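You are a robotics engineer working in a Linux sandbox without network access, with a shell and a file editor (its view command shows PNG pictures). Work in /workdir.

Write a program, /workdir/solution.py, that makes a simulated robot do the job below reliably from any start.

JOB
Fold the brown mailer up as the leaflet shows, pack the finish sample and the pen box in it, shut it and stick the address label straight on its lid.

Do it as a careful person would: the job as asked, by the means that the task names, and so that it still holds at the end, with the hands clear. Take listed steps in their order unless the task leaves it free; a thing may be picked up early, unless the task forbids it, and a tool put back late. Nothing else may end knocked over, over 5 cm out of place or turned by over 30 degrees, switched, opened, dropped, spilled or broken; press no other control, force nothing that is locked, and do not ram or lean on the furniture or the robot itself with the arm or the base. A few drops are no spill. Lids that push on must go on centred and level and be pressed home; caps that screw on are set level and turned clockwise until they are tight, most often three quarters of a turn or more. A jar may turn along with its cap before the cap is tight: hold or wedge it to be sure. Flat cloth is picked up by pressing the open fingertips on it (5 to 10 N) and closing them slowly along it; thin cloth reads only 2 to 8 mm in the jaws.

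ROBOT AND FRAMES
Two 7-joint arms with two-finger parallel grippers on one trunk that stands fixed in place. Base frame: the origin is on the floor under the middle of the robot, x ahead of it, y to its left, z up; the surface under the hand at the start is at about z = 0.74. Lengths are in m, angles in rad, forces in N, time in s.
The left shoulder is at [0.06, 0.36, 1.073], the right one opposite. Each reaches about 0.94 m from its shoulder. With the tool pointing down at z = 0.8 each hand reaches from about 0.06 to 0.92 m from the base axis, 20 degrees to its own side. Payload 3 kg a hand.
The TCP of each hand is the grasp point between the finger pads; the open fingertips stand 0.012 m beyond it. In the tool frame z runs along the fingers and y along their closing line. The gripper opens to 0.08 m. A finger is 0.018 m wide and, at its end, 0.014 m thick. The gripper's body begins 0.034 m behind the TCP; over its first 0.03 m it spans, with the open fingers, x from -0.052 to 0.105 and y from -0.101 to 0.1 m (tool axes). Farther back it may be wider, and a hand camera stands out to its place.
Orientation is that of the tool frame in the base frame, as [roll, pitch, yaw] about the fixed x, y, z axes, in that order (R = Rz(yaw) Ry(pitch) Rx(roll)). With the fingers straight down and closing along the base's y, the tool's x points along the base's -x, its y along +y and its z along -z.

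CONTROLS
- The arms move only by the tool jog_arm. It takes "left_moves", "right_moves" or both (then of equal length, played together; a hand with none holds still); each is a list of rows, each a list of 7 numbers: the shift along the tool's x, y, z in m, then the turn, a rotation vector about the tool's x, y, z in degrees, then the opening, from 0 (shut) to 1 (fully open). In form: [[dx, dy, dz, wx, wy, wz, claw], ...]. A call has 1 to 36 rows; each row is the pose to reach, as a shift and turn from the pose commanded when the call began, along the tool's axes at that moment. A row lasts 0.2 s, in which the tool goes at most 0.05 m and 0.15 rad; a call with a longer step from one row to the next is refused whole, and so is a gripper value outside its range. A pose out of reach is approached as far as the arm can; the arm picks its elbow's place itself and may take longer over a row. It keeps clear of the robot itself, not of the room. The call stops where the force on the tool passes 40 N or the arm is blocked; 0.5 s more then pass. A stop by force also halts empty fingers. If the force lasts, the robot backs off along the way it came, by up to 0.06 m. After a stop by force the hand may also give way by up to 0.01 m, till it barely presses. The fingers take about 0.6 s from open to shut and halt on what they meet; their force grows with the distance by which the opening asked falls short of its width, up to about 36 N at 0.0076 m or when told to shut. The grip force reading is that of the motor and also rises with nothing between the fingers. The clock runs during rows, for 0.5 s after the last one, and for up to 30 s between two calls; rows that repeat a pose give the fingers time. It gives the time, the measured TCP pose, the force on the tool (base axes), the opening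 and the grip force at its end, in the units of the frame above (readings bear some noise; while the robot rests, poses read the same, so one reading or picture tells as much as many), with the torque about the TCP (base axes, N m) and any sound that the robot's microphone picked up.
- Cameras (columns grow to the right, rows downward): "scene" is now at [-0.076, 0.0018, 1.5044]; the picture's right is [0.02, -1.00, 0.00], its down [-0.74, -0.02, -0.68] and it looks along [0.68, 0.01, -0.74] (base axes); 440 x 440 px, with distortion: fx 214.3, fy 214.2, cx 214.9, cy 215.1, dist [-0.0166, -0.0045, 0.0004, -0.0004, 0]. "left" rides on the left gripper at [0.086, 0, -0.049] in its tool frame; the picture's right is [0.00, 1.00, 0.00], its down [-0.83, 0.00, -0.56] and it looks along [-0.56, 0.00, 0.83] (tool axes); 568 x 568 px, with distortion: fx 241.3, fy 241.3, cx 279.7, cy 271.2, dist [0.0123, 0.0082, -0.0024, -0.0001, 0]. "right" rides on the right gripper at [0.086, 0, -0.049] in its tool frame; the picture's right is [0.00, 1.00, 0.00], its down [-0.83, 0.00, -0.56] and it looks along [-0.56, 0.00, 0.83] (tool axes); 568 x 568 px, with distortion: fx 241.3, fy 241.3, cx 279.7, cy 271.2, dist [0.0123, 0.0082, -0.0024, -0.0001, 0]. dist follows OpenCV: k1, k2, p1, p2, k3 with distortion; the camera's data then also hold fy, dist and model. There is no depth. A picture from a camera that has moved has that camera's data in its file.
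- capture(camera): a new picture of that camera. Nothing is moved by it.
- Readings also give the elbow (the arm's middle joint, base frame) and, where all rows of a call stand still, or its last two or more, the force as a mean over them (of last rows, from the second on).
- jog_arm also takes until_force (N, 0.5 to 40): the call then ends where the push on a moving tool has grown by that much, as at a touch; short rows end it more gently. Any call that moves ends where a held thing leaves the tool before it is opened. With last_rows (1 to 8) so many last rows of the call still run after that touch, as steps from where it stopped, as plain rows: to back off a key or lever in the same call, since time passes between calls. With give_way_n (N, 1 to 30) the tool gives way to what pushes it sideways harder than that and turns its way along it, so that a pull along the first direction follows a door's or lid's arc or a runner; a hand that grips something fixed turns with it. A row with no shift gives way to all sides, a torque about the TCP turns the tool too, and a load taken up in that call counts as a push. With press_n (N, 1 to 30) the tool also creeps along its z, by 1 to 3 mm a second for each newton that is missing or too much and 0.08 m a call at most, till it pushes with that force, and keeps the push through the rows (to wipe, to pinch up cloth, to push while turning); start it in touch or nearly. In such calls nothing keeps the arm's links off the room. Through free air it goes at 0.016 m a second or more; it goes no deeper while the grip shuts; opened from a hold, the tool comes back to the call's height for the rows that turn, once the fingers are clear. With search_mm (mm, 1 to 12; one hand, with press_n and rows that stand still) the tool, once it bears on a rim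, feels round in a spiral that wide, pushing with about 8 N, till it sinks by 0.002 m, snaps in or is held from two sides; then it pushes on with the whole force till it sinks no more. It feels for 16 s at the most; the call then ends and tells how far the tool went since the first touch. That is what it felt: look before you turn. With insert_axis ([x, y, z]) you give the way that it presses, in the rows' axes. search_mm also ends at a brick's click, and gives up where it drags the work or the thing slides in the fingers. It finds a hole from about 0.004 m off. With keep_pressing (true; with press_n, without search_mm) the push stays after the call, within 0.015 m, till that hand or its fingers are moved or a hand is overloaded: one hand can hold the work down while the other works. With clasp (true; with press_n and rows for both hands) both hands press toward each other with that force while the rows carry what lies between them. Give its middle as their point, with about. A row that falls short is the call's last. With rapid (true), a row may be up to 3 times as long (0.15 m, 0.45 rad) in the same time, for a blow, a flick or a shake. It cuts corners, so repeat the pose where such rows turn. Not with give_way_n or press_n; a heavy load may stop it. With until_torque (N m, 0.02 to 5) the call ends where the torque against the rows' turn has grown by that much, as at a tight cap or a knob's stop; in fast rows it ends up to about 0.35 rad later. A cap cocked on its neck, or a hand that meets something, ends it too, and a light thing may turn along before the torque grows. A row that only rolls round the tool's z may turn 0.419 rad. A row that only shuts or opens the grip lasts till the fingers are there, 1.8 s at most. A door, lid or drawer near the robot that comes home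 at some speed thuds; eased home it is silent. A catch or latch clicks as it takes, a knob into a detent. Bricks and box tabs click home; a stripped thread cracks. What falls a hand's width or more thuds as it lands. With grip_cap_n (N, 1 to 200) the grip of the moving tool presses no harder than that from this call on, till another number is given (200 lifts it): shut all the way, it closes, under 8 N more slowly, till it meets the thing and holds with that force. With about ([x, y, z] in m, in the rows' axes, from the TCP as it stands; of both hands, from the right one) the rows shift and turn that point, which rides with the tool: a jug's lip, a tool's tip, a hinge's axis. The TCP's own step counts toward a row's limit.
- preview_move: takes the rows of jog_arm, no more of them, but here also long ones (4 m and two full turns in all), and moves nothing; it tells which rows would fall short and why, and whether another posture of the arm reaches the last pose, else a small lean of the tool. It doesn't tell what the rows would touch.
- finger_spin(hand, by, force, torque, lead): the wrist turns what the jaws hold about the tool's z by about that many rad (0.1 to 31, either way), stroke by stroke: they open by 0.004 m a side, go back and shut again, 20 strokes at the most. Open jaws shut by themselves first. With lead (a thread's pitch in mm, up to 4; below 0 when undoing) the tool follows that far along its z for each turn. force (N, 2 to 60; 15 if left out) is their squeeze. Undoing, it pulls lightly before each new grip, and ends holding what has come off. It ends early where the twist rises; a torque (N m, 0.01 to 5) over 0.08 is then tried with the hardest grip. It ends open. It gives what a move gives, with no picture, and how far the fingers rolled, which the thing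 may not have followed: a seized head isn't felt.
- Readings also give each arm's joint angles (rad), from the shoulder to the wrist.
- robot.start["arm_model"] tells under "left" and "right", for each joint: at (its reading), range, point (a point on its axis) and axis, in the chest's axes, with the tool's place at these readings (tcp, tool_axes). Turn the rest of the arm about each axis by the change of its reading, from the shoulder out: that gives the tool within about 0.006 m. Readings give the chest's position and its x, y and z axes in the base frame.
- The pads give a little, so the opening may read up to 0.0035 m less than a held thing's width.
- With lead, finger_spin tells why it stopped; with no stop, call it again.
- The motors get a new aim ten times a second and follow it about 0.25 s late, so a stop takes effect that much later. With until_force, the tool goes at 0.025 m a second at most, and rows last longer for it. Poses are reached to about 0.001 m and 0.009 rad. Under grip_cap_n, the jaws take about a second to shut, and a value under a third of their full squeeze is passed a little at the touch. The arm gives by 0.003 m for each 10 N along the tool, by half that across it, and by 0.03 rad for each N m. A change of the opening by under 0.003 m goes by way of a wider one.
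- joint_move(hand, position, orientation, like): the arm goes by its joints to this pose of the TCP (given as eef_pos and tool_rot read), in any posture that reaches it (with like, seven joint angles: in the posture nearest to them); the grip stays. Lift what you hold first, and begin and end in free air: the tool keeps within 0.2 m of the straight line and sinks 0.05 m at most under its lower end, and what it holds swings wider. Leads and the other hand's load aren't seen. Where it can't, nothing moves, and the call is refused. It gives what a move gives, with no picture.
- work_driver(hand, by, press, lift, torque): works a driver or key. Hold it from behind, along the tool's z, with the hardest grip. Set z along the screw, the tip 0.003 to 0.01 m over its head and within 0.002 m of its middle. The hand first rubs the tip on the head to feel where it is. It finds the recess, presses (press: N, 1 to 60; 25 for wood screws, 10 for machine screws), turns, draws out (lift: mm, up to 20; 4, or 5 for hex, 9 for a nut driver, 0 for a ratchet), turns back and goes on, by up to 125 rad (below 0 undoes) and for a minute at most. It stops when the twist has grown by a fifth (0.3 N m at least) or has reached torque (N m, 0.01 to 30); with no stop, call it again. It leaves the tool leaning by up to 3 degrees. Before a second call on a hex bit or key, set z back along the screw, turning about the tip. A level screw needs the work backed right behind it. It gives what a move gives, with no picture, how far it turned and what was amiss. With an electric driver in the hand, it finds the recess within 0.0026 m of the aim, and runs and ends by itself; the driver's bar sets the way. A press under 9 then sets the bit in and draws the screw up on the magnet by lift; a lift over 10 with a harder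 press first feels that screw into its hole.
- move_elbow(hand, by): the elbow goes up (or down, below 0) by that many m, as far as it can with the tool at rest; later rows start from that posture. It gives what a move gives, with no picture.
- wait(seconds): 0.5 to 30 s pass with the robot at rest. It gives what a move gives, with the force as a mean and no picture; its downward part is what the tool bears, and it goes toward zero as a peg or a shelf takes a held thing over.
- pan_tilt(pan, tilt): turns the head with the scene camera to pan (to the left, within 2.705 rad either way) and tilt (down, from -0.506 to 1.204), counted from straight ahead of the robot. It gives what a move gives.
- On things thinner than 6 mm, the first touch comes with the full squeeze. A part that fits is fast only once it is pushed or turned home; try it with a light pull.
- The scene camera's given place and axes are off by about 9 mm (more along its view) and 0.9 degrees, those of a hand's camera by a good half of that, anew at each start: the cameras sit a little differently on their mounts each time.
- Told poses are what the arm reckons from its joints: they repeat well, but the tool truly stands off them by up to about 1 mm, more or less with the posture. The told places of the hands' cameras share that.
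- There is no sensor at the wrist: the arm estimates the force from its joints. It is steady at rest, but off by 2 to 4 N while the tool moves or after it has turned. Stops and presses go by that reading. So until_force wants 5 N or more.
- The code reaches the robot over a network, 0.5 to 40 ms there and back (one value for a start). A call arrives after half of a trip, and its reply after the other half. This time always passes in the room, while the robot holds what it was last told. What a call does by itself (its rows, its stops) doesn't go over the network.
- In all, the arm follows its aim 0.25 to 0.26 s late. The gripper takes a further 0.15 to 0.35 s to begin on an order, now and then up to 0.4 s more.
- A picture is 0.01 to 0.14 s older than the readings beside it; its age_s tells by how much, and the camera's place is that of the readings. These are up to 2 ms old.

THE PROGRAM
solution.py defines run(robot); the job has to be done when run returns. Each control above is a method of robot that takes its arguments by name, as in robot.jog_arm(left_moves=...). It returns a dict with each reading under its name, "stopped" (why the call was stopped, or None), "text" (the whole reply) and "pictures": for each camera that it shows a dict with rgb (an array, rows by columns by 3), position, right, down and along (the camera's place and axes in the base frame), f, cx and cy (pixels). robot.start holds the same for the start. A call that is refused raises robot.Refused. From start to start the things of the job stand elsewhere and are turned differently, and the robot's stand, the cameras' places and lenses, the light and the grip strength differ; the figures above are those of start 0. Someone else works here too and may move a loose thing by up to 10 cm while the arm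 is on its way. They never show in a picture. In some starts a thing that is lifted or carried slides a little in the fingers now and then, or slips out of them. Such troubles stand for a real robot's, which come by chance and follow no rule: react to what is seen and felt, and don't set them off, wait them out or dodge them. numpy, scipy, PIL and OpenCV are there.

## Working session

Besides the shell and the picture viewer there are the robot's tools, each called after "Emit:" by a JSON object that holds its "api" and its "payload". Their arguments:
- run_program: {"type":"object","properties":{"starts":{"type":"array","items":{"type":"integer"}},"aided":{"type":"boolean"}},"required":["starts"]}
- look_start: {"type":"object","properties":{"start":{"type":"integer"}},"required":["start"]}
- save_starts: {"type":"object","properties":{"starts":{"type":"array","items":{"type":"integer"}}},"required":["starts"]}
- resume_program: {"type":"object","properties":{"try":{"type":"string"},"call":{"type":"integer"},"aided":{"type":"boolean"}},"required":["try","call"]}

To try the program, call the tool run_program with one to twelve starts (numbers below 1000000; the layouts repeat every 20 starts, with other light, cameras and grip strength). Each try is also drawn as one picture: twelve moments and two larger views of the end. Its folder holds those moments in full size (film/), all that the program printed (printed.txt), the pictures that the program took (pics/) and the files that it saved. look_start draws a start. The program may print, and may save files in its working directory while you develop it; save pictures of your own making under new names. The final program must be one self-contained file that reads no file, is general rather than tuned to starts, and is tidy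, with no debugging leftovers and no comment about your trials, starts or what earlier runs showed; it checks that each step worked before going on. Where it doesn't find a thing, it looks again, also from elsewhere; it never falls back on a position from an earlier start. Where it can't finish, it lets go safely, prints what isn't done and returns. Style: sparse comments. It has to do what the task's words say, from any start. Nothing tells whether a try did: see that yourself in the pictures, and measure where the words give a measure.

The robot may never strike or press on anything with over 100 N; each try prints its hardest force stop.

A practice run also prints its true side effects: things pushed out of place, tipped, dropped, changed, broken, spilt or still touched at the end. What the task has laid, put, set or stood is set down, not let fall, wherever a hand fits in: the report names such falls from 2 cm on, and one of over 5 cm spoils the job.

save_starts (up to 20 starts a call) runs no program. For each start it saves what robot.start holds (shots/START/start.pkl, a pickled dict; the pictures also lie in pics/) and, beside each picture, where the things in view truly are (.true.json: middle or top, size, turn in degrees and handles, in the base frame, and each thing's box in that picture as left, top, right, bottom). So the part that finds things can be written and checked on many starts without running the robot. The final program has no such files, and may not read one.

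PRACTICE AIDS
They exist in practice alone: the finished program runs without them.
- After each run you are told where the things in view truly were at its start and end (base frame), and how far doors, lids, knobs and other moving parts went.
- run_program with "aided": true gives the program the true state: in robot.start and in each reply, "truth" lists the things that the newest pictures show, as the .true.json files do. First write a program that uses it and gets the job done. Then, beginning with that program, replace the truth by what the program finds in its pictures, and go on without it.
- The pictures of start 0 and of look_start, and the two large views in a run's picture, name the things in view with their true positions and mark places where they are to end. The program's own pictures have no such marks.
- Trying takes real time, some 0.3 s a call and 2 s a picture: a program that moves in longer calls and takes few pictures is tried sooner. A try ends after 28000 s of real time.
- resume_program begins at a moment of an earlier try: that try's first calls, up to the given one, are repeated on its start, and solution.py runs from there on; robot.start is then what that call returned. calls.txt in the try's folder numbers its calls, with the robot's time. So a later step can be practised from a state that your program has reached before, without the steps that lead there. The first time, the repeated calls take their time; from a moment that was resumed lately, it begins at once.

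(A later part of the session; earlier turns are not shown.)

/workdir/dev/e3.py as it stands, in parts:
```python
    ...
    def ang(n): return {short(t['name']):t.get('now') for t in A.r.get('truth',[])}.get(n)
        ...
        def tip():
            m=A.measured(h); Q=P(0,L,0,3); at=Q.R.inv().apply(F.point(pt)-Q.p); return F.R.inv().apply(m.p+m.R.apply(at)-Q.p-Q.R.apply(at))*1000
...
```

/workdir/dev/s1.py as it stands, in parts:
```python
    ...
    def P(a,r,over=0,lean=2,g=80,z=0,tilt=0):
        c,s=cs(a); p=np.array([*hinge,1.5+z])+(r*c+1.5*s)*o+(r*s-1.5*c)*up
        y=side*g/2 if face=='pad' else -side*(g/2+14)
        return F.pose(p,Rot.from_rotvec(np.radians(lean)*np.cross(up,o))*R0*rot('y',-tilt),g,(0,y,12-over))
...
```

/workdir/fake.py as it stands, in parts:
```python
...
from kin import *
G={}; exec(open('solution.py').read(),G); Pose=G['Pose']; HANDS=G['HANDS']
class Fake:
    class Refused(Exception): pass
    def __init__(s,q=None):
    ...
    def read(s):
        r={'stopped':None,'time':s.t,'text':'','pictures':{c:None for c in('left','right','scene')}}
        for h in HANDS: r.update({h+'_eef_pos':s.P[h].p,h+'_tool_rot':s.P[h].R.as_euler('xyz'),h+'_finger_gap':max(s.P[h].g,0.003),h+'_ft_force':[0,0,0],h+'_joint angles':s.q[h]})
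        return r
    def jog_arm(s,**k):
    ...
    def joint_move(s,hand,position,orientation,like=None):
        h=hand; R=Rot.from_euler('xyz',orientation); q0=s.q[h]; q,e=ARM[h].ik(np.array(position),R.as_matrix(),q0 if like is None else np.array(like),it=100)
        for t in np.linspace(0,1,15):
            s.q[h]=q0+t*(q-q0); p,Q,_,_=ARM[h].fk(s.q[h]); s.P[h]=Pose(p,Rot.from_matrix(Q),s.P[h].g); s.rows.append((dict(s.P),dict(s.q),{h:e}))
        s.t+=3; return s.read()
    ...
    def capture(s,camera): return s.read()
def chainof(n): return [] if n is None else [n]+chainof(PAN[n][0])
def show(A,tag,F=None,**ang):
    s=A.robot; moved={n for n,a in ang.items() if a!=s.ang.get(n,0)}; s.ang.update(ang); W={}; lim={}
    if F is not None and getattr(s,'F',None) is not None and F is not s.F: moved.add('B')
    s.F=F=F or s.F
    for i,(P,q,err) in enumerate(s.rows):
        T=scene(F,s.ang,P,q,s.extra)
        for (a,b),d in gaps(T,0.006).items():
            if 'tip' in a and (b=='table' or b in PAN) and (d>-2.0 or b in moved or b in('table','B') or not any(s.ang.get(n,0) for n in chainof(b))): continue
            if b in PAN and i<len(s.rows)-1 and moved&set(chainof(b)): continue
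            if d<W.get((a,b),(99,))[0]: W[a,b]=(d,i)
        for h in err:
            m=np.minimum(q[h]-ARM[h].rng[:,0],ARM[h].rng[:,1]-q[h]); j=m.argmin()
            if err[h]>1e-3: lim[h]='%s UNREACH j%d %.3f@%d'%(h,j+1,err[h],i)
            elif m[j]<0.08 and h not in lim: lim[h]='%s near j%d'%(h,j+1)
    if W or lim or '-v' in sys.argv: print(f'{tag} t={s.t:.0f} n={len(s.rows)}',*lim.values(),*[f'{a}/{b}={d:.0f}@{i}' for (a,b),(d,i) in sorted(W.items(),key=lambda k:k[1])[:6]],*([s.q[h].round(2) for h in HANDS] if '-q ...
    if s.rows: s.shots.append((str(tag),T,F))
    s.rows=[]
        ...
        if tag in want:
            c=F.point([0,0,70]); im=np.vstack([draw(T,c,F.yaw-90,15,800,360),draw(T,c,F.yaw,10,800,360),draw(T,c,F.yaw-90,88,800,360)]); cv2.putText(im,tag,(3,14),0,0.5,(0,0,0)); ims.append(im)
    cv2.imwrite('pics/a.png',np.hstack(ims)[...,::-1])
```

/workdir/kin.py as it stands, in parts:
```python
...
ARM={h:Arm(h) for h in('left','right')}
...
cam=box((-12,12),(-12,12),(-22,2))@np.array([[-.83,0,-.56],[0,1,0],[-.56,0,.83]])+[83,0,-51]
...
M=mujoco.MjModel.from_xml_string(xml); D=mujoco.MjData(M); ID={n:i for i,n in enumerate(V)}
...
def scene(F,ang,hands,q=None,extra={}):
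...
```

View /workdir/pics/a.png

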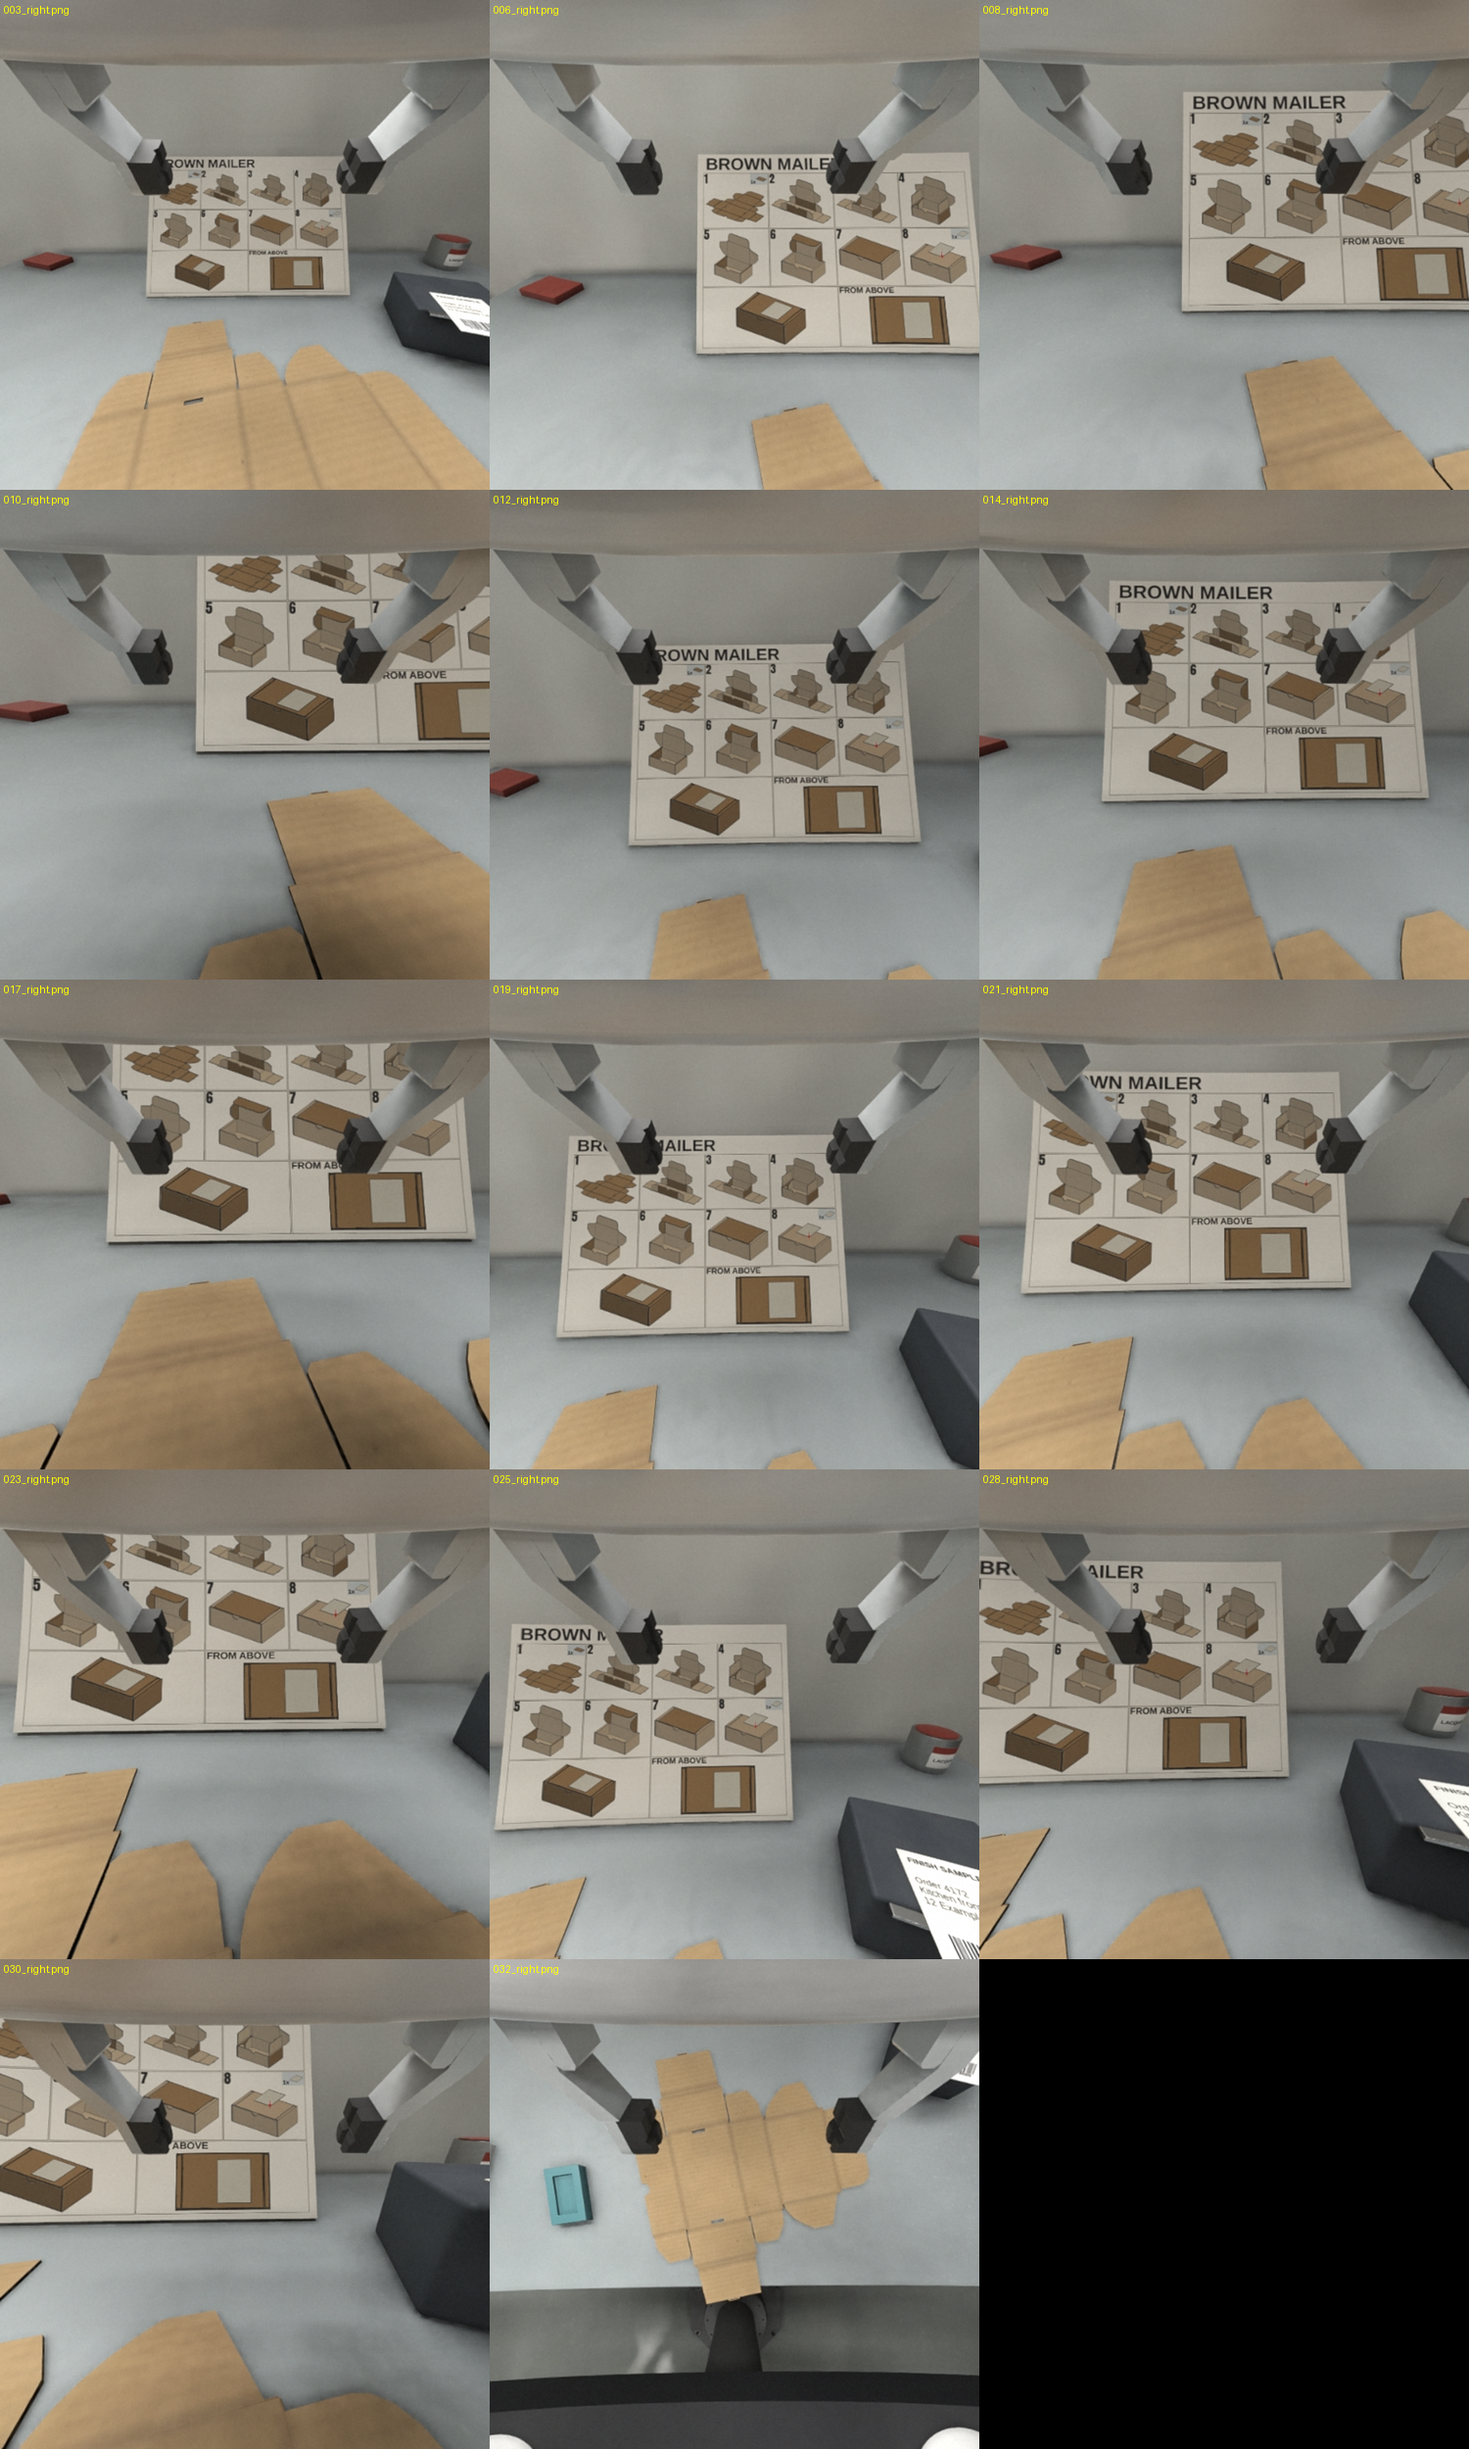

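```bash
cd /workdir; for r in 019_start4 021_start4; do echo == $r; awk '/^def run/{f=1} f' runs/$r/solution.py | head -30 | cut -c1-220; cut -c1-150 runs/$r/printed.txt | head -24; done; ls dev
```

```text
== 019_start4
def run(robot): dry(robot,None)
def dry(robot,F0):
    A=Arms(robot); F=F0 or tframe(A)
    front_wall(A,F); F=F0 or tframe(A); flap_up(A,F); back_wall(A,F)
push t=7 M(0 0 1) 0/0  l(1 0 22|79.8) r(-7 -19 7|80.1)
40 t=9 M(0 0 1) 0/0  l(2 -2 22|79.8) r(-6 -4 1|80.1)
rest t=10 M(0 0 1) 0/0  l(2 -2 23|79.8) r(-5 -4 3|80.1)
90 t=12 M(0 0 1) 0/0  l(2 -1 23|79.8) r(-6 -5 3|29.4)
155 t=14 M(0 0 1) 0/0  l(2 -1 23|79.8) r(-7 -4 3|29.4)
free t=22 M(0 0 1) 0/0  l(3 -1 22|79.8) r(-5 -3 1|42.3)
push t=30 M(0 0 1) 0/0  l(3 7 3|80.1) r(-5 -7 19|79.4)
40 t=32 M(0 0 1) 0/0  l(4 2 0|80.1) r(-5 -7 19|79.8)
rest t=33 M(0 0 1) 0/0  l(2 0 2|80.1) r(-5 -7 19|79.8)
70 t=35 M(0 0 1) 0/0  l(2 1 2|39.5) r(-5 -7 19|79.8)
grip t=37 M(0 0 1) 0/0  l(2 1 1|0.0) r(-5 -7 19|79.8)
30 t=44 M(1 0 2) 0/0  l(1 2 2|0.0) r(-2 -7 25|65.8)
60 t=46 M(1 0 2) 0/0  l(2 1 1|0.0) r(-2 -7 25|65.8)
90 t=48 M(1 0 2) 0/0  l(3 1 1|0.0) r(-2 -8 26|65.8)
120 t=50 M(1 0 2) 0/0  l(4 4 1|0.0) r(-2 -7 24|65.8)
140 t=51 M(1 0 2) 0/0  l(5 5 1|0.0) r(-3 -7 26|65.8)
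150 t=52 M(1 0 2) 0/0  l(6 6 0|0.0) r(-3 -6 24|65.8)
held t=57 M(1 0 2) 0/0  l(6 4 -1|0.0) r(-2 -7 25|65.8)
back t=60 M(1 0 2) 0/0  l(2 2 -0|0.0) r(-3 -7 25|65.8)
free t=62 M(1 0 2) 0/0  l(3 2 0|49.3) r(-2 -6 24|65.8)
== 021_start4
def run(robot): dry(robot,None)
def dry(robot,F0):
    A=Arms(robot); F=F0 or tframe(A)
    def ang(n): return {short(t['name']):t.get('now') for t in A.r.get('truth',[])}.get(n)
    h='left'; L=52.8
    P=edge(F,(0,210.2),90,plumb(180),'pad')
    H=F.pose([60,85,-5],rot('y',15)*plumb(0),80,(8.8,0,12))
    land(A,{h:P(0,L+6,0,3,z=3),'right':H},0.1); A.look('left')
    def tip():
        m=A.measured(h); Q=P(0,L,0,3); at=Q.R.inv().apply(F.point([0,263,0])-Q.p); return F.R.inv().apply(m.p+m.R.apply(at)-Q.p-Q.R.apply(at))*1000
    def st():
        e=tip(); f=F.R.inv().apply(A.force(h))
        return '[y%.1f z%.1f f%.0f,%.0f a%s]'%(e[1],e[2],f[1],f[2],ang('TF'))
    for pre,dz,v in ((1,-0.6,.03),(2,-0.6,.03),(3,-0.6,.03),(4,-0.6,.03),(5,-0.6,.03),(3,-0.6,.01),(3,-0.6,.06),(3,0.5,.03),(3,1.2,.03),(3,-1.5,.03)):
        o=[]
        A.move({h:[P(0,L+4,0,3,z=8),P(0,L+4,0,3,z=3)]},v=0.05)
        A.move({h:P(0,L+3,0,3,z=-2)},v=0.012); o.append(st()); z=tip()[2]+dz
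        A.move({h:[P(0,L+3,0,3,z=z),P(0,L-pre,0,3,z=z)]},v=0.01); o.append(st())
        A.move({h:P(9,L-pre,0,3)},v=v); o.append(st())
        print(pre,dz,v,*o)
1 -0.6 0.03 [y3.4 z0.8 f1,6 a0.0] [y0.4 z1.0 f5,2 a-0.0] [y-1.8 z8.5 f1,1 a1.0]
2 -0.6 0.03 [y3.5 z1.0 f-0,7 a1.0] [y0.3 z1.8 f9,0 a1.7] [y-0.1 z8.6 f7,0 a6.2]
3 -0.6 0.03 [y3.5 z0.9 f0,6 a0.5] [y-0.1 z2.2 f10,1 a1.6] [y-0.6 z8.9 f8,-1 a6.7]
4 -0.6 0.03 [y3.5 z1.0 f1,6 a0.4] [y-0.3 z2.2 f9,1 a1.8] [y-0.9 z8.9 f10,0 a6.6]
5 -0.6 0.03 [y3.3 z1.0 f0,6 a0.5] [y-0.8 z2.6 f12,1 a2.3] [y-1.1 z9.5 f10,0 a7.6]
3 -0.6 0.01 [y4.4 z0.8 f4,5 a0.4] [y-0.3 z2.0 f8,-0 a1.4] [y-0.9 z8.7 f7,0 a6.2]
3 -0.6 0.06 [y3.5 z1.0 f-1,4 a0.5] [y-0.3 z2.1 f7,0 a1.5] [y-0.8 z9.0 f6,-1 a6.2]
3 0.5 0.03 [y3.9 z1.0 f5,5 a0.5] [y-0.3 z2.9 f7,2 a0.5] [y-3.5 z8.2 f1,1 a0.5]
3 1.2 0.03 [y3.8 z0.7 f1,6 a0.5] [y-2.4 z3.4 f3,3 a-0.0] [y-3.1 z8.9 f1,1 a-0.0]
3 -1.5 0.03 [y3.7 z1.0 f3,4 a-0.0] [y-0.2 z1.2 f8,2 a0.1] [y-0.8 z9.7 f5,-0 a6.5]
aid.py
base.py
e1.py
e2.py
e3.py
s1.py
```

```bash
cd /workdir; for r in 010_start8 011_start8 018_start4; do echo == $r; awk '/^def run/{f=1} f' runs/$r/solution.py | head -22 | cut -c1-200; cut -c1-130 runs/$r/printed.txt | head -16; done
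```

```text
== 010_start8
def run(robot):
    A=Arms(robot); F=tframe(A)
    def ang(n): return {short(t['name']):t.get('now') for t in A.r['truth']}.get(n)
    if F.o[0]>0.5:
        VL=axes([0,0,-1],[1,0,0])
        A.move({'left':F.pose([-40,0,100],axes([0,0,-1],[0,-1,0]),60),'right':Pose([0.4,-0.25,0.95],DOWN,0.08)},v=0.24,w=0.74)
        A.look('right')
        VL=axes([0,0,-1],[0,-1,0])
        A.move({'left':F.pose([-40,0,8],VL,60)})
        A.move({'left':F.pose([-40,0,-3],VL,60)},v=0.015); show(A,'down',F)
        VX=axes([0,0,-1],[1,0,0])
        A.move({'right':[F.pose([207,20,60],VX,0),F.pose([207,20,10],VX,0)]})
        for z in (0,-3,-6,-10,-15,10):
            A.move({'right':F.pose([207,20,z],VX,0)},v=0.02); show(A,z,F)
        return
    VL=rot('y',-15)*axes([0,0,-1],[-1,0,0]); VX=axes([0,0,-1],[1,0,0])
    for name,hx,L,y,yl,tops in (('RLW',72,50,173,160,((30,0),(60,0),(90,0),(90,0),(90,5),(90,25),(0,0),(110,10),(110,0),(176,5))),):
        A.move({'left':F.pose([-55,yl,100],VL,30),'right':F.pose([80,y-20,100],VX,40)},v=0.24,w=0.74)
        A.look('right')
        A.move({'left':F.pose([-55,yl,10],VL,30)})
        A.move({'left':F.pose([-55,yl,-3],VL,30)},v=0.015); show(A,'down',F)
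        def P(a,extra=0):
down t=5/787 M(0 0 2) 0/0  l(1 -3 15) r(3 -2 -2)
push t=8/792 M(0 1 2) 0/0  l(1 -2 16) r(11 -1 1)
RLW 30 0 -0.0 [ 2.2 -2.2 -0.9] [ 2.2 -2.2 -0.9] -0.0
push t=13/799 M(-1 1 2) 0/0  l(-1 -4 17) r(11 -3 1)
RLW 60 0 59.0 [12.6 -6.3  9.5] [12.6 -6.3  9.5] 26.2
push t=19/809 M(-1 2 2) 0/0 RLW=26 l(-2 -2 15) r(5 -1 1)
RLW 90 0 88.2 [ 6.3 -1.  -0.8] [ 6.3 -1.  -0.8] 42.8
RLW 90 0 89.1 [ 3.9 -0.3 -0.2] [ 3.9 -0.3 -0.2] 45.1
RLW 90 5 88.7 [ 5.  -0.6 -1. ] [ 5.4 -1.6 -0.6] 51.2
RLW 90 25 89.5 [ 5.9 -0.3 -0.4] [ 5.9 -0.  -0.4] 51.6
flat 2.6 19.4
STOP 73.8 stopped in row 5 (right hand): the force on the tool passed its limit at 40 N (the readings are from after the stop); th
push t=74/882 M(-1 2 2) 0/0 RLW=19 l(0 1 1) r(2 -2 -1)
RLW 110 10 72.8 [ 5.4 -1.4  0.1] [ 5.7 -1.5  0. ] 34.8
RLW 110 0 34.8 [ 5.4 -1.4  0.3] [ 5.4 -1.4  0.3] 34.8
RLW 176 5 26.8 [ 4.5 -1.5  5.6] [ 3.8 -1.1  5.5] 26.8
== 011_start8
def run(robot):
    A=Arms(robot); F=tframe(A)
    if F.o[0]>0.52: return drags(A,F)
    back_wall(A,F); front_wall(A,F)
STOP 4.5 stopped in row 3 (left hand): the force on the tool passed its limit at 40 N (the readings are from after the stop); the 
down t=8 M(0 0 2) 0/0  l(1 1 -0|80.0) r(5 -5 13|60.2)
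push t=9 M(0 -1 2) 0/0  l(0 9 -0|80.0) r(6 -5 14|60.2)
30 t=11 M(-1 -3 2) 1/0 TF=1 l(1 2 -1|80.0) r(5 -5 13|60.2)
70 t=13 M(-1 -2 2) 0/0 TF=1 l(3 3 -1|20.0) r(3 -6 11|60.2)
grip t=14 M(-1 -2 2) 0/0 TF=1 l(2 3 -1|0.0) r(3 -5 10|60.2)
30 t=16 M(-1 -2 2) 0/0 TF=1 l(2 2 -2|0.0) r(4 -5 10|60.2)
60 t=17 M(-1 -2 2) 0/0 TF=1 l(2 4 -2|0.0) r(4 -5 10|60.2)
90 t=19 M(-1 -2 2) 0/0  l(2 1 -2|0.0) r(3 -4 9|60.2)
120 t=21 M(-1 -2 2) 0/0  l(0 -1 0|0.0) r(3 -4 10|60.2)
140 t=22 M(-1 -2 2) 0/0  l(1 -1 -2|0.0) r(4 -4 11|60.2)
150 t=24 M(-1 -2 2) 0/0  l(1 -3 1|0.0) r(5 -3 11|60.2)
held t=28 M(-1 -2 2) 0/0  l(1 -2 -0|0.0) r(4 -2 9|60.2)
back t=32 M(-1 -2 2) 0/0  l(3 0 -1|0.0) r(4 -4 11|60.2)
free t=33 M(-1 -2 2) 0/0  l(2 2 -2|50.2) r(3 -4 9|60.2)
push t=39 M(0 1 2) 0/0  l(0 0 -2|79.6) r(4 -3 10|60.0)
== 018_start4
def run(robot): dry(robot,None)
def dry(robot,F):
    A=Arms(robot); F=F or tframe(A)
    front_wall(A,F); flap_up(A,F); back_wall(A,F)
push t=7 M(0 0 1) 0/0  l(3 4 21|79.8) r(-6 -16 5|78.4)
40 t=9 M(0 1 1) 0/0 FW=3 l(3 1 22|79.8) r(-6 -4 1|80.1)
rest t=10 M(0 1 1) 0/0 FW=3 l(3 1 21|79.8) r(-6 -3 3|80.1)
STOP 11.8 stopped in row 6 (left hand): the force on the tool passed its limit at 40 N (the rea
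90 t=12 M(1 6 1) 2/0 FW=9 l(4 1 1|80.1) r(-6 -3 1|80.1)
155 t=14 M(1 6 2) 2/0 FW=9 l(4 2 1|80.1) r(-6 -4 3|80.1)
free t=21 M(1 7 2) 2/0 FW=9 l(4 2 1|80.1) r(-5 -2 1|80.1)
push t=29 M(1 7 2) 2/0  l(1 6 7|80.1) r(-4 -9 19|79.8)
40 t=31 M(1 7 1) 2/0  l(4 2 -1|80.1) r(-4 -9 19|79.8)
rest t=32 M(1 7 2) 2/0  l(3 1 5|79.8) r(-4 -8 19|79.8)
70 t=34 M(1 7 2) 2/0  l(3 1 1|40.3) r(-4 -9 19|79.8)
grip t=36 M(1 7 2) 2/0  l(2 0 1|0.0) r(-4 -9 20|79.8)
SHORT right 37.7 ['row 3 (row 3: the arm would meet the other arm; short by 0.024 m and 0.0 rad)']
30 t=43 M(1 7 2) 2/0  l(1 1 1|0.0) r(-2 -10 22|66.1)
60 t=45 M(1 7 2) 2/0 FW=9 l(3 2 1|0.0) r(-2 -10 23|66.1)
90 t=48 M(1 7 2) 2/0 FW=9 l(3 1 1|0.0) r(-2 -10 23|66.1)
```

```bash
cd /workdir; mkdir -p old; cp dev/*.py old/; rm dev/e?.py dev/s1.py
cat > dev/base.py <<'EOF'
import cv2
import numpy as np
from scipy.optimize import least_squares
from scipy.spatial.transform import Rotation as Rot

HANDS = ('left', 'right')
HAND = {-1: 'left', 1: 'right'}
TABLE = 740.0


class Failed(Exception):
    pass


# Lengths are in mm and angles in degrees; heights count from the table top.

def rot(axis, deg):
    return Rot.from_euler(axis, deg, degrees=True)


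def cs(deg):
    return np.array([np.cos(np.radians(deg)), np.sin(np.radians(deg))])


def wrap(deg, period=360):
    return (deg + period / 2) % period - period / 2


def steps(a, b, step):
    return np.linspace(a, b, max(1, int(np.ceil(abs(b - a) / step))) + 1)[1:]


def plumb(camera):
    """Tool pointing down, its camera toward the given bearing."""
    return rot('z', camera) * rot('x', 180)


class Pose:
    def __init__(self, p, R, g=0.0):
        self.p, self.R, self.g = np.array(p, float), R, g

    def shifted(self, d):
        return Pose(self.p + d, self.R, self.g)

    def up(self, h):
        return self.shifted([0, 0, h])

    def back(self, d):
        return self.shifted(self.R.apply([0, 0, -d]))

    def gap(self, g):
        return Pose(self.p, self.R, g)

    def toward(self, other, t):
        turn = Rot.from_rotvec((other.R * self.R.inv()).as_rotvec() * t)
        return Pose(self.p + t * (other.p - self.p), turn * self.R, self.g + t * (other.g - self.g))


class Frame:
    """A place and heading on the table."""

    def __init__(self, x, y, yaw):
        self.o, self.yaw, self.R = np.array([x, y, 0.0]), yaw, rot('z', yaw)

    def point(self, p):
        return self.o + self.R.apply(np.array(p, float))

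    def local(self, p):
        return self.R.inv().apply(np.array(p, float) - self.o)

    def pose(self, p, R, g=0.0, at=(0, 0, 12)):
        """The pose that puts the tool's point `at` on p."""
        R = self.R * R
        return Pose(self.point(p) - R.apply(np.array(at, float)), R, g)

    def moved(self, x, y, yaw=0.0):
        return Frame(*self.point([x, y, 0])[:2], self.yaw + yaw)

    def toward(self, other, t):
        return Frame(*(self.o + t * (other.o - self.o))[:2], self.yaw + t * wrap(other.yaw - self.yaw))


BASE = Frame(0, 0, 0)


class Arms:
    def __init__(self, robot):
        self.robot, self.r = robot, robot.start
        self.cmd = {h: self.measured(h) for h in HANDS}

    def measured(self, h):
        return Pose(np.array(self.r[h + '_eef_pos']) * 1000 - [0, 0, TABLE],
                    Rot.from_euler('xyz', self.r[h + '_tool_rot']), self.r[h + '_finger_gap'] * 1000)

    def force(self, h):
        return np.array(self.r[h + '_ft_force'])

    def wait(self, seconds):
        self.r = self.robot.wait(seconds=seconds)

    def swing(self, h, P, like):
        self.r = self.robot.joint_move(hand=h, position=((P.p + [0, 0, TABLE]) / 1000).tolist(),
                                       orientation=P.R.as_euler('xyz').tolist(), like=[float(a) for a in like])
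        self.cmd[h] = P.gap(self.cmd[h].g)

    def move(self, paths, v=240, w=42, **options):
        """Runs the hands through their poses together; returns why they did not get there, or None."""
        paths = {h: [p] if isinstance(p, Pose) else list(p) for h, p in paths.items()}
        last, rows = {h: self.cmd[h] for h in paths}, []
        for i in range(max(map(len, paths.values()))):
            goal = {h: p[min(i, len(p) - 1)] for h, p in paths.items()}
            seconds = max(max(np.linalg.norm(goal[h].p - last[h].p) / v,
                              np.degrees((goal[h].R * last[h].R.inv()).magnitude()) / w) for h in paths)
            rows += [{h: last[h].toward(goal[h], t) for h in paths} for t in steps(0, 1, 0.2001 / max(seconds, 0.1))]
            last = goal
        for first in range(0, len(rows), 36):
            chunk, moves = rows[first:first + 36], {}
            for h in paths:
                start, inv = self.cmd[h].p, self.cmd[h].R.inv()
                moves[h + '_moves'] = [np.r_[inv.apply(row[h].p - start) / 1000, (inv * row[h].R).as_rotvec(degrees=True),
                                             np.clip(row[h].g / 80, 0, 1)].tolist() for row in chunk]
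            self.r = self.robot.jog_arm(**moves, **options)
            self.cmd.update(chunk[-1])
            short = [h for h in paths if any(key.startswith(h + ' hand out of reach') for key in self.r)]
            if self.r['stopped'] or short:
                print('STOP', self.r['time'], str(self.r['stopped'])[:90], [v for k, v in self.r.items() if 'out of reach' in k])  #dbg
                for h in HANDS if self.r['stopped'] else short:
                    self.cmd[h] = self.measured(h).gap(self.cmd[h].g)
                return self.r['stopped'] or 'out of reach'
        return None

    def go(self, paths, v=240, w=42, **options):
        why = self.move(paths, v, w, **options)
        if why:
            raise Failed('a move was cut short: ' + why)

    def grip(self, h, g, **options):
        self.go({h: self.cmd[h].gap(g)}, **options)
        return self.measured(h).g

    def look(self, camera):
        reply = self.robot.capture(camera=camera)
        self.r = {**self.r, **reply}  #dbg
        return reply['pictures'][camera]


EOF
cat > dev/aid.py <<'EOF'
VERB=0
KNOWN={}
def things(A):
    KNOWN.update({t['name']:t for t in A.r.get('truth',[])}); return KNOWN
def tframe(A,name='brown mailer'):
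    m=things(A)[name]; yaw=m['yaw']; T={t['name']:t for t in A.r['truth']}
    if name=='brown mailer' and all(abs(t.get('now',0))<1 for n,t in T.items() if 'front' not in n) and 'brown mailer tuck flap' in T:
        d=np.array(T['brown mailer tuck flap']['pivot'])-m['centre']; yaw=np.degrees(np.arctan2(d[1],d[0]))-90
    return Frame(m['centre'][0]*1000,m['centre'][1]*1000,yaw)
def short(n): return ''.join(w[0] for w in n.split()[2:]).upper()
def show(A,tag,F=None,cam=None,only=None,**ang):
    if cam:
        for c in cam.split(): A.look(c)
    T={t['name']:t for t in A.r.get('truth',[])}
    s=f"{tag} t={A.r['time']:.0f}"
    if 'brown mailer' in T:
        m=T['brown mailer']; F_=F or BASE
        s+=" M(%.0f %.0f %.0f) %.0f/%s"%(*F_.local(np.array(m['centre'])*1000-[0,0,TABLE]),wrap(m['yaw']-F_.yaw),m['tilt'])
    now={short(n):round(t['now']) for n,t in sorted(T.items()) if 'now' in t}
    s+=' '+' '.join(f"{n}={a}" for n,a in now.items() if abs(a-LAST.get(n,0))>1 or n in ang)
    LAST.update({n:a for n,a in now.items() if abs(a-LAST.get(n,0))>1 or n in ang})
    for h in HANDS:
        f=(F or BASE).R.inv().apply(A.force(h))
        s+=' %s(%.0f %.0f %.0f|%.1f)'%(h[0],*f,A.r[h+'_finger_gap']*1000)
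        if F is not None and VERB:
            m=A.measured(h); s+='e(%.1f %.1f %.1f/%.1f)'%(*F.R.inv().apply(m.p-A.cmd[h].p),np.degrees((m.R*A.cmd[h].R.inv()).magnitude()))
    extra=[l for l in A.r['text'].split('\n') if 'sound' in l.lower() or 'click' in l.lower() or 'heard' in l.lower()]
    print(s.replace('-0 ','0 ').replace('-0)','0)').replace('-0|','0|'),*extra)
LAST={}
EOF
cat > dev/front.py <<'EOF'
def leaning(side, deg):
    """Fingers closing along the mailer's y, camera outward, wrist leaning out to that side."""
    return rot('y', side * deg) * plumb(90 - 90 * side)


def on_pad(F, p, R, g, toward, over=0.0):
    """Puts p on the pad of the finger that lies toward the given direction, `over` mm from its tip."""
    return F.pose(p, R, g, (0, np.sign(R.apply([0, 1, 0]) @ toward) * g / 2, 12 - over))


def hover(A, goals, height):
    """Rises to the given height, crosses over and stays there."""
    def high(P):
        return P.up(max(0.0, height - P.p[2]))
    A.go({h: [high(A.cmd[h]), high(P)] for h, P in goals.items()})


def land(A, goals, height=90):
    hover(A, goals, height)
    A.go({h: P.up(max(0.0, 24 - P.p[2])) for h, P in goals.items()}, v=200)
    A.go(goals, v=14)


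def under_front(F, a, r, over, lean, tilt, g):
    c, s = cs(a)
    p = [45, -51.5 - r * c - 1.5 * s, 1.5 + r * s - 1.5 * c]
    return on_pad(F, p, rot('x', lean) * leaning(1, tilt), g, [0, -1, 0], over)


def raise_front(A, F):
    """Lifts the front wall where it overhangs the table and folds it far over, so that it springs back upright."""
    hold = F.pose([-55, 32, -3], rot('x', 2) * leaning(-1, 18), 80, (8.8, -47, 12))
    start = under_front(F, 0, 58.5, 12, 20, 0, 80)
    outside = start.shifted(F.R.apply([0, -14, 0]))
    land(A, {'left': hold, 'right': outside.up(24 - outside.p[2])})
    A.go({'right': [outside.up(-8), start.up(-8)]}, v=50)
    show(A, 'under', F, 'right')  #dbg
    A.go({'right': [under_front(F, a, 58.5, 12, 20, a / 4, 80 - a / 2) for a in range(0, 31, 10)]}, v=40)
    show(A, 'f30', F, FW=30)  #dbg
    A.go({'right': [under_front(F, a, 58.5, 12, 20, a / 4, 80 - a / 2) for a in range(40, 111, 10)]}, v=60)
    show(A, 'f110', F, FW=110)  #dbg
    over = [under_front(F, a, 46, 0, 20 - (a - 110) / 3, 27, 25).up((a - 110) / 12) for a in steps(110, 155, 9)]
    A.go({'right': over}, v=60)
    show(A, 'f155', F, FW=155)  #dbg
    A.wait(4)
    A.go({'right': over[::-1] + [under_front(F, a, 46, 0, 15, 27, 40) for a in (100, 85, 70)]}, v=100)
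    show(A, 'ffree', F, FW=88)  #dbg


def front_grip(F, side, x, lean, roll=0.0, g=0.0):
    """The hand on the front wall, which it rolls outward about its crease."""
    p = np.array([side * x, -51.5, 1.5]) + rot('x', roll).apply([0, 0, 40])
    return F.pose(p, rot('x', roll) * leaning(side, lean), g)


def under_flap(F, a, over, g):
    c, s = cs(a)
    return on_pad(F, [0, 210.2 + 52.8 * c + 1.5 * s, 1.5 + 52.8 * s - 1.5 * c], rot('x', -25) * plumb(180), g, [0, 1, 0], over)


def flap_grip(F, a):
    """The hand on the tuck flap, with back wall and lid in line at the angle a."""
    pitch = max(a, 65)
    return F.pose([0, *([51.5, 1.5] + 158.7 * cs(a) + 33 * cs(pitch))], rot('x', pitch - 90) * plumb(180))


def catch_flap(A, F):
    """Tips the blank up by its front wall, so that a finger gets under the tuck flap."""
    A.go({'right': front_grip(F, 1, 45, 20, g=36)}, v=100)
    A.grip('right', 0)
    show(A, 'fgrip', F, FW=90)  #dbg
    ready = under_flap(F, 22, 12, 80)
    outside = ready.shifted(F.R.apply([0, 15, 0]))
    hover(A, {'left': outside}, 130)
    A.go({'right': front_grip(F, 1, 45, 20, roll=24).up(2), 'left': outside}, v=100)
    show(A, 'tipped', F, 'left')  #dbg
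    A.go({'left': ready}, v=60)
    A.go({'right': front_grip(F, 1, 45, 20)})
    show(A, 'landed', F, 'left', TF=22)  #dbg
    A.grip('left', 22)
    show(A, 'fork', F)  #dbg
    A.go({'left': [under_flap(F, a, 12 + (a - 22) / 5.4, 22 - (a - 22) / 3) for a in steps(22, 65, 6)]}, v=40)
    show(A, 'arc', F, TF=65)  #dbg
    A.grip('left', 0)
    show(A, 'flap', F, 'left')  #dbg


def raise_back(A, F, G):
    """Swings back wall and lid up while carrying the blank to G, then folds them far over."""
    way = [(F.toward(G, (a / 80) ** 2), a) for a in steps(0, 80, 5)]
    A.go({'left': [flap_grip(H, a) for H, a in way[:8]], 'right': [front_grip(H, 1, 45, 20).up(1) for H, a in way[:8]]}, v=120)
    show(A, 'b40', way[7][0], BW=40, TF=25)  #dbg
    A.go({'left': [flap_grip(H, a) for H, a in way[8:]], 'right': [front_grip(H, 1, 45, 20).up(1) for H, a in way[8:]]}, v=120)
    show(A, 'b80', G, 'right', BW=80, TF=0)  #dbg
    A.grip('right', 30)
    hold = G.pose([168, 0, -3], leaning(1, 12), 66, (8.8, 0, 12))
    land(A, {'right': hold}, 110)
    A.go({'left': [flap_grip(G, a) for a in steps(80, 120, 5)]}, v=120)
    show(A, 'b120', G, BW=120)  #dbg
    A.go({'left': [flap_grip(G, a) for a in steps(120, 148, 5)]}, v=120)
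    show(A, 'b148', G, 'right', BW=148)  #dbg
    A.wait(5)
    A.go({'left': [flap_grip(G, a) for a in steps(148, 84, 7)]}, v=150)
    show(A, 'b84', G, BW=84)  #dbg
    A.grip('left', 60)
    A.go({h: A.cmd[h].up(50) for h in HANDS})
    show(A, 'bfree', G, 'scene', TF=15)  #dbg


EOF
cat > dev/drag.py <<'EOF'
MIDDLE = 45
PRESS_POINTS = np.array([[side * x, y, 0] for side in (-1, 1) for x, y in (
    (30, -90), (65, -90), (105, -80), (125, -32), (170, -28), (170, 0), (170, 28), (125, 32), (105, 78), (60, 110),
    (85, 145), (100, 172), (50, 190), (15, 195), (40, 235), (60, -45), (60, 0), (60, 55), (110, 0), (20, 150))], float)


def drag(A, F, G, edge, feeder):
    """Slides the flat blank toward G under the fingertips of both hands."""
    here, there = F.moved(0, MIDDLE), G.moved(0, MIDDLE)
    turn = wrap(there.yaw - here.yaw)
    if abs(turn) > 30:
        there = Frame(max(there.o[0] + 30, 390), there.o[1], there.yaw)
    far = np.linalg.norm(there.o - here.o)
    limit = 25 if far > 60 else 65
    there = Frame(*there.o[:2], here.yaw + np.clip(turn, -limit, limit))
    way = [Frame(*here.toward(there, t).o[:2], here.toward(there, t * t).yaw).moved(0, -MIDDLE) for t in np.linspace(0, 1, 9)]
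    tracks = np.array([H.point(PRESS_POINTS) for H in way])
    usable = (tracks[..., 0].min(0) > edge + 25) & (np.linalg.norm(tracks - feeder.o, axis=2).min(0) > 215)
    apart = tracks[:, :, None] - tracks[:, None, :]
    score = np.minimum(apart[..., 1].min(0), 250) - 0.2 * np.abs(apart[..., 0].mean(0)) - 1e3 * ~(usable[:, None] & usable)
    picks = np.unravel_index(score.argmax(), score.shape)
    ahead = Frame(0, 0, -90)
    paths = {HAND[side]: [ahead.pose(ahead.local(p) - [0, 0, 1.5], leaning(side, 12), 0, (8.8, 0, 12)) for p in tracks[:, i]]
             for side, i in zip((-1, 1), picks)}
    land(A, {h: path[0] for h, path in paths.items()}, 50)
    show(A, 'pressed', F)  #dbg
    A.move(paths, v=22)
    show(A, 'dragged', way[-1])  #dbg
    A.go({h: A.cmd[h].up(40) for h in HANDS})
    return way[-1]


EOF
cat > dev/e1.py <<'EOF'
EDGE=265
def run(robot):
    A=Arms(robot); F=tframe(A); feeder=tframe(A,'label feeder'); G=Frame(EDGE+75,80,-90)
    for i in range(5):
        if np.linalg.norm(F.o-G.o)<8 and abs(wrap(F.yaw-G.yaw))<3: break
        drag(A,F,G,EDGE,feeder); A.look('scene'); F=tframe(A); show(A,'now',G)
    raise_front(A,F); F=tframe(A); catch_flap(A,F); raise_back(A,F,Frame(480,150,-90))
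def dry(robot,F):
    A=Arms(robot); G=Frame(EDGE+75,80,-90)
    F=drag(A,F,G,EDGE,Frame(469,-245,-90))
    raise_front(A,F); catch_flap(A,F); raise_back(A,F,Frame(480,150,-90))
EOF
python - <<'EOF'
import re
s=open('fake.py').read()
s=s.replace("Pose=G['Pose']; HANDS=G['HANDS']","Pose=G['Pose']; HANDS=G['HANDS']\nclass MF:\n    def __init__(s,F,z=0): s.R=F.R; s.o=F.o/1000+[0,0,.74+z/1000]; s.yaw=F.yaw")
s=s.replace("def show(A,tag,F=None,**ang):","def show(A,tag,F=None,cam=None,**ang):")
s=s.replace("T=scene(F,s.ang,P,q,s.extra)","T=scene(MF(F,s.ang.get('Z',0)),s.ang,P,q,s.extra)")
s=s.replace("and F is not s.F: moved.add('B')","and F is not s.F or 'Z' in moved: moved.add('B')")
s=s.replace("c=F.point([0,0,70])","c=F.point([0,0,70])/1000+[0,0,.74]")
open('fake.py','w').write(s)
EOF
cat mk.sh; ./mk.sh dev/front.py dev/drag.py dev/e1.py; python fake.py 455 114 -66 -q -v
```

```text
#!/bin/bash
cd /workdir; cat dev/base.py dev/aid.py "$@" > solution.py; python -m py_compile solution.py
pressed t=5 n=18 [ 0.07  0.41  0.32  2.63  0.94  0.09 -2.15] [ 0.33  0.62  0.31  2.27 -0.03  0.16 -0.96]
dragged t=15 n=45 [ 0.07  0.41  0.53  2.67  1.39 -0.02 -2.41] [ 0.48  0.46  0.36  2.72  0.05 -0.16 -0.83]
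under t=21 n=16 r.fin+/table=-7@13 [ 0.19  0.48  0.46  2.49  1.42  0.03 -2.41] [ 1.45  0.51 -0.4   2.46 -1.17  0.13  0.7 ]
f30 t=23 n=7 r.fin+/table=1@0 [ 0.19  0.48  0.46  2.49  1.42  0.03 -2.41] [ 1.53  0.44 -0.53  2.47 -1.53  0.02  1.  ]
f110 t=25 n=8 l.body/FW=0@7 [ 0.19  0.48  0.46  2.49  1.42  0.03 -2.41] [ 0.44  0.42  0.44  2.35 -2.76  0.19  1.89]
f155 t=26 n=5 [ 0.19  0.48  0.46  2.49  1.42  0.03 -2.41] [ 0.13  0.67  0.57  2.21 -2.5  -0.03  1.45]
ffree t=32 n=8 [ 0.19  0.48  0.46  2.49  1.42  0.03 -2.41] [-0.14  0.63  0.93  2.48 -2.39  0.33  1.28]
fgrip t=34 n=3 [ 0.19  0.48  0.46  2.49  1.42  0.03 -2.41] [ 0.14  0.55  0.58  2.46 -1.59  0.01  0.64]
tipped t=37 n=12 r.tip-/FW=-9@8 r.fin-/FW=-3@8 [ 0.36  0.77  0.1   1.68  0.13  1.09 -1.21] [ 0.13  0.5   0.82  2.53 -2.24  0.49  1.32]
landed t=39 n=5 r.tip-/FW=-9@3 r.fin-/FW=-1@3 [ 0.36  0.74  0.11  1.75  0.13  1.06 -1.21] [ 0.15  0.54  0.57  2.46 -1.59  0.    0.64]
fork t=40 n=1 [ 0.36  0.74  0.11  1.75  0.13  1.06 -1.21] [ 0.15  0.54  0.57  2.46 -1.59  0.    0.64]
arc t=43 n=11 [ 0.36  0.73  0.1   1.74  0.13  1.07 -1.21] [ 0.15  0.54  0.57  2.46 -1.59  0.    0.64]
flap t=44 n=1 l.tip+/TF=-4@0 l.fin+/TF=4@0 [ 0.36  0.73  0.1   1.74  0.13  1.07 -1.21] [ 0.15  0.54  0.57  2.46 -1.59  0.    0.64]
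b40 t=46 n=8 [ 0.33  0.53  0.1   1.79  0.13  1.23 -1.21] [ 0.04  0.62  0.67  2.42 -1.35  0.08  0.34]
b80 t=48 n=8 [ 0.31  0.25  0.06  2.07  0.06  0.99 -1.23] [-0.07  0.87  0.83  2.12 -1.08  0.33 -0.06]
b120 t=55 n=22 r.sbox/RLW=4@21 [ 0.1  -0.13  0.32  2.75 -1.36  0.17  0.16] [-0.24  0.87  0.77  2.17 -1.09  0.41 -0.23]
b148 t=56 n=6 [ 0.28  0.02  0.57  2.9  -2.17  0.88  1.34] [-0.24  0.87  0.77  2.17 -1.09  0.41 -0.23]
b84 t=64 n=10 [ 0.31  0.18  0.08  2.17  0.03  0.89 -1.2 ] [-0.24  0.87  0.77  2.17 -1.09  0.41 -0.23]
bfree t=65 n=3 [ 0.31  0.1   0.08  2.13  0.04  1.01 -1.2 ] [-0.34  0.78  0.9   2.23 -0.98  0.47 -0.3 ]
total 65
```

```bash
cd /workdir; python -c "
from kin import *
a=ARM['right']; print(a.rng.round(2).tolist()); print(a.pt.round(3).tolist()); print(a.tcp)"
python - <<'EOF'
s=open('/workdir/dev/aid.py').read()
s=s.replace("    extra=[","    if JOINTS: s+=' q'+' '.join(str([round(q,1) for q in A.r[h+'_joint angles']]).replace(' ','') for h in HANDS)\n    extra=[").replace("VERB=0","VERB=0; JOINTS=0")
open('/workdir/dev/aid.py','w').write(s)
EOF
echo "JOINTS=1" >> dev/e1.py; ./mk.sh dev/front.py dev/drag.py dev/e1.py
```

```text
[[-2.86, 2.86], [-1.73, 1.73], [-2.86, 2.86], [0.1, 3.04], [-2.86, 2.86], [-0.58, 3.12], [-3.65, 2.08]]
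[[0.06, -0.36, 1.073], [0.06, -0.36, 1.073], [0.056, -0.361, 1.389], [0.133, -0.333, 1.39], [0.462, -0.212, 1.212], [0.462, -0.212, 1.212], [0.544, -0.182, 1.105]]
[ 0.5443 -0.1818  1.0046]
```

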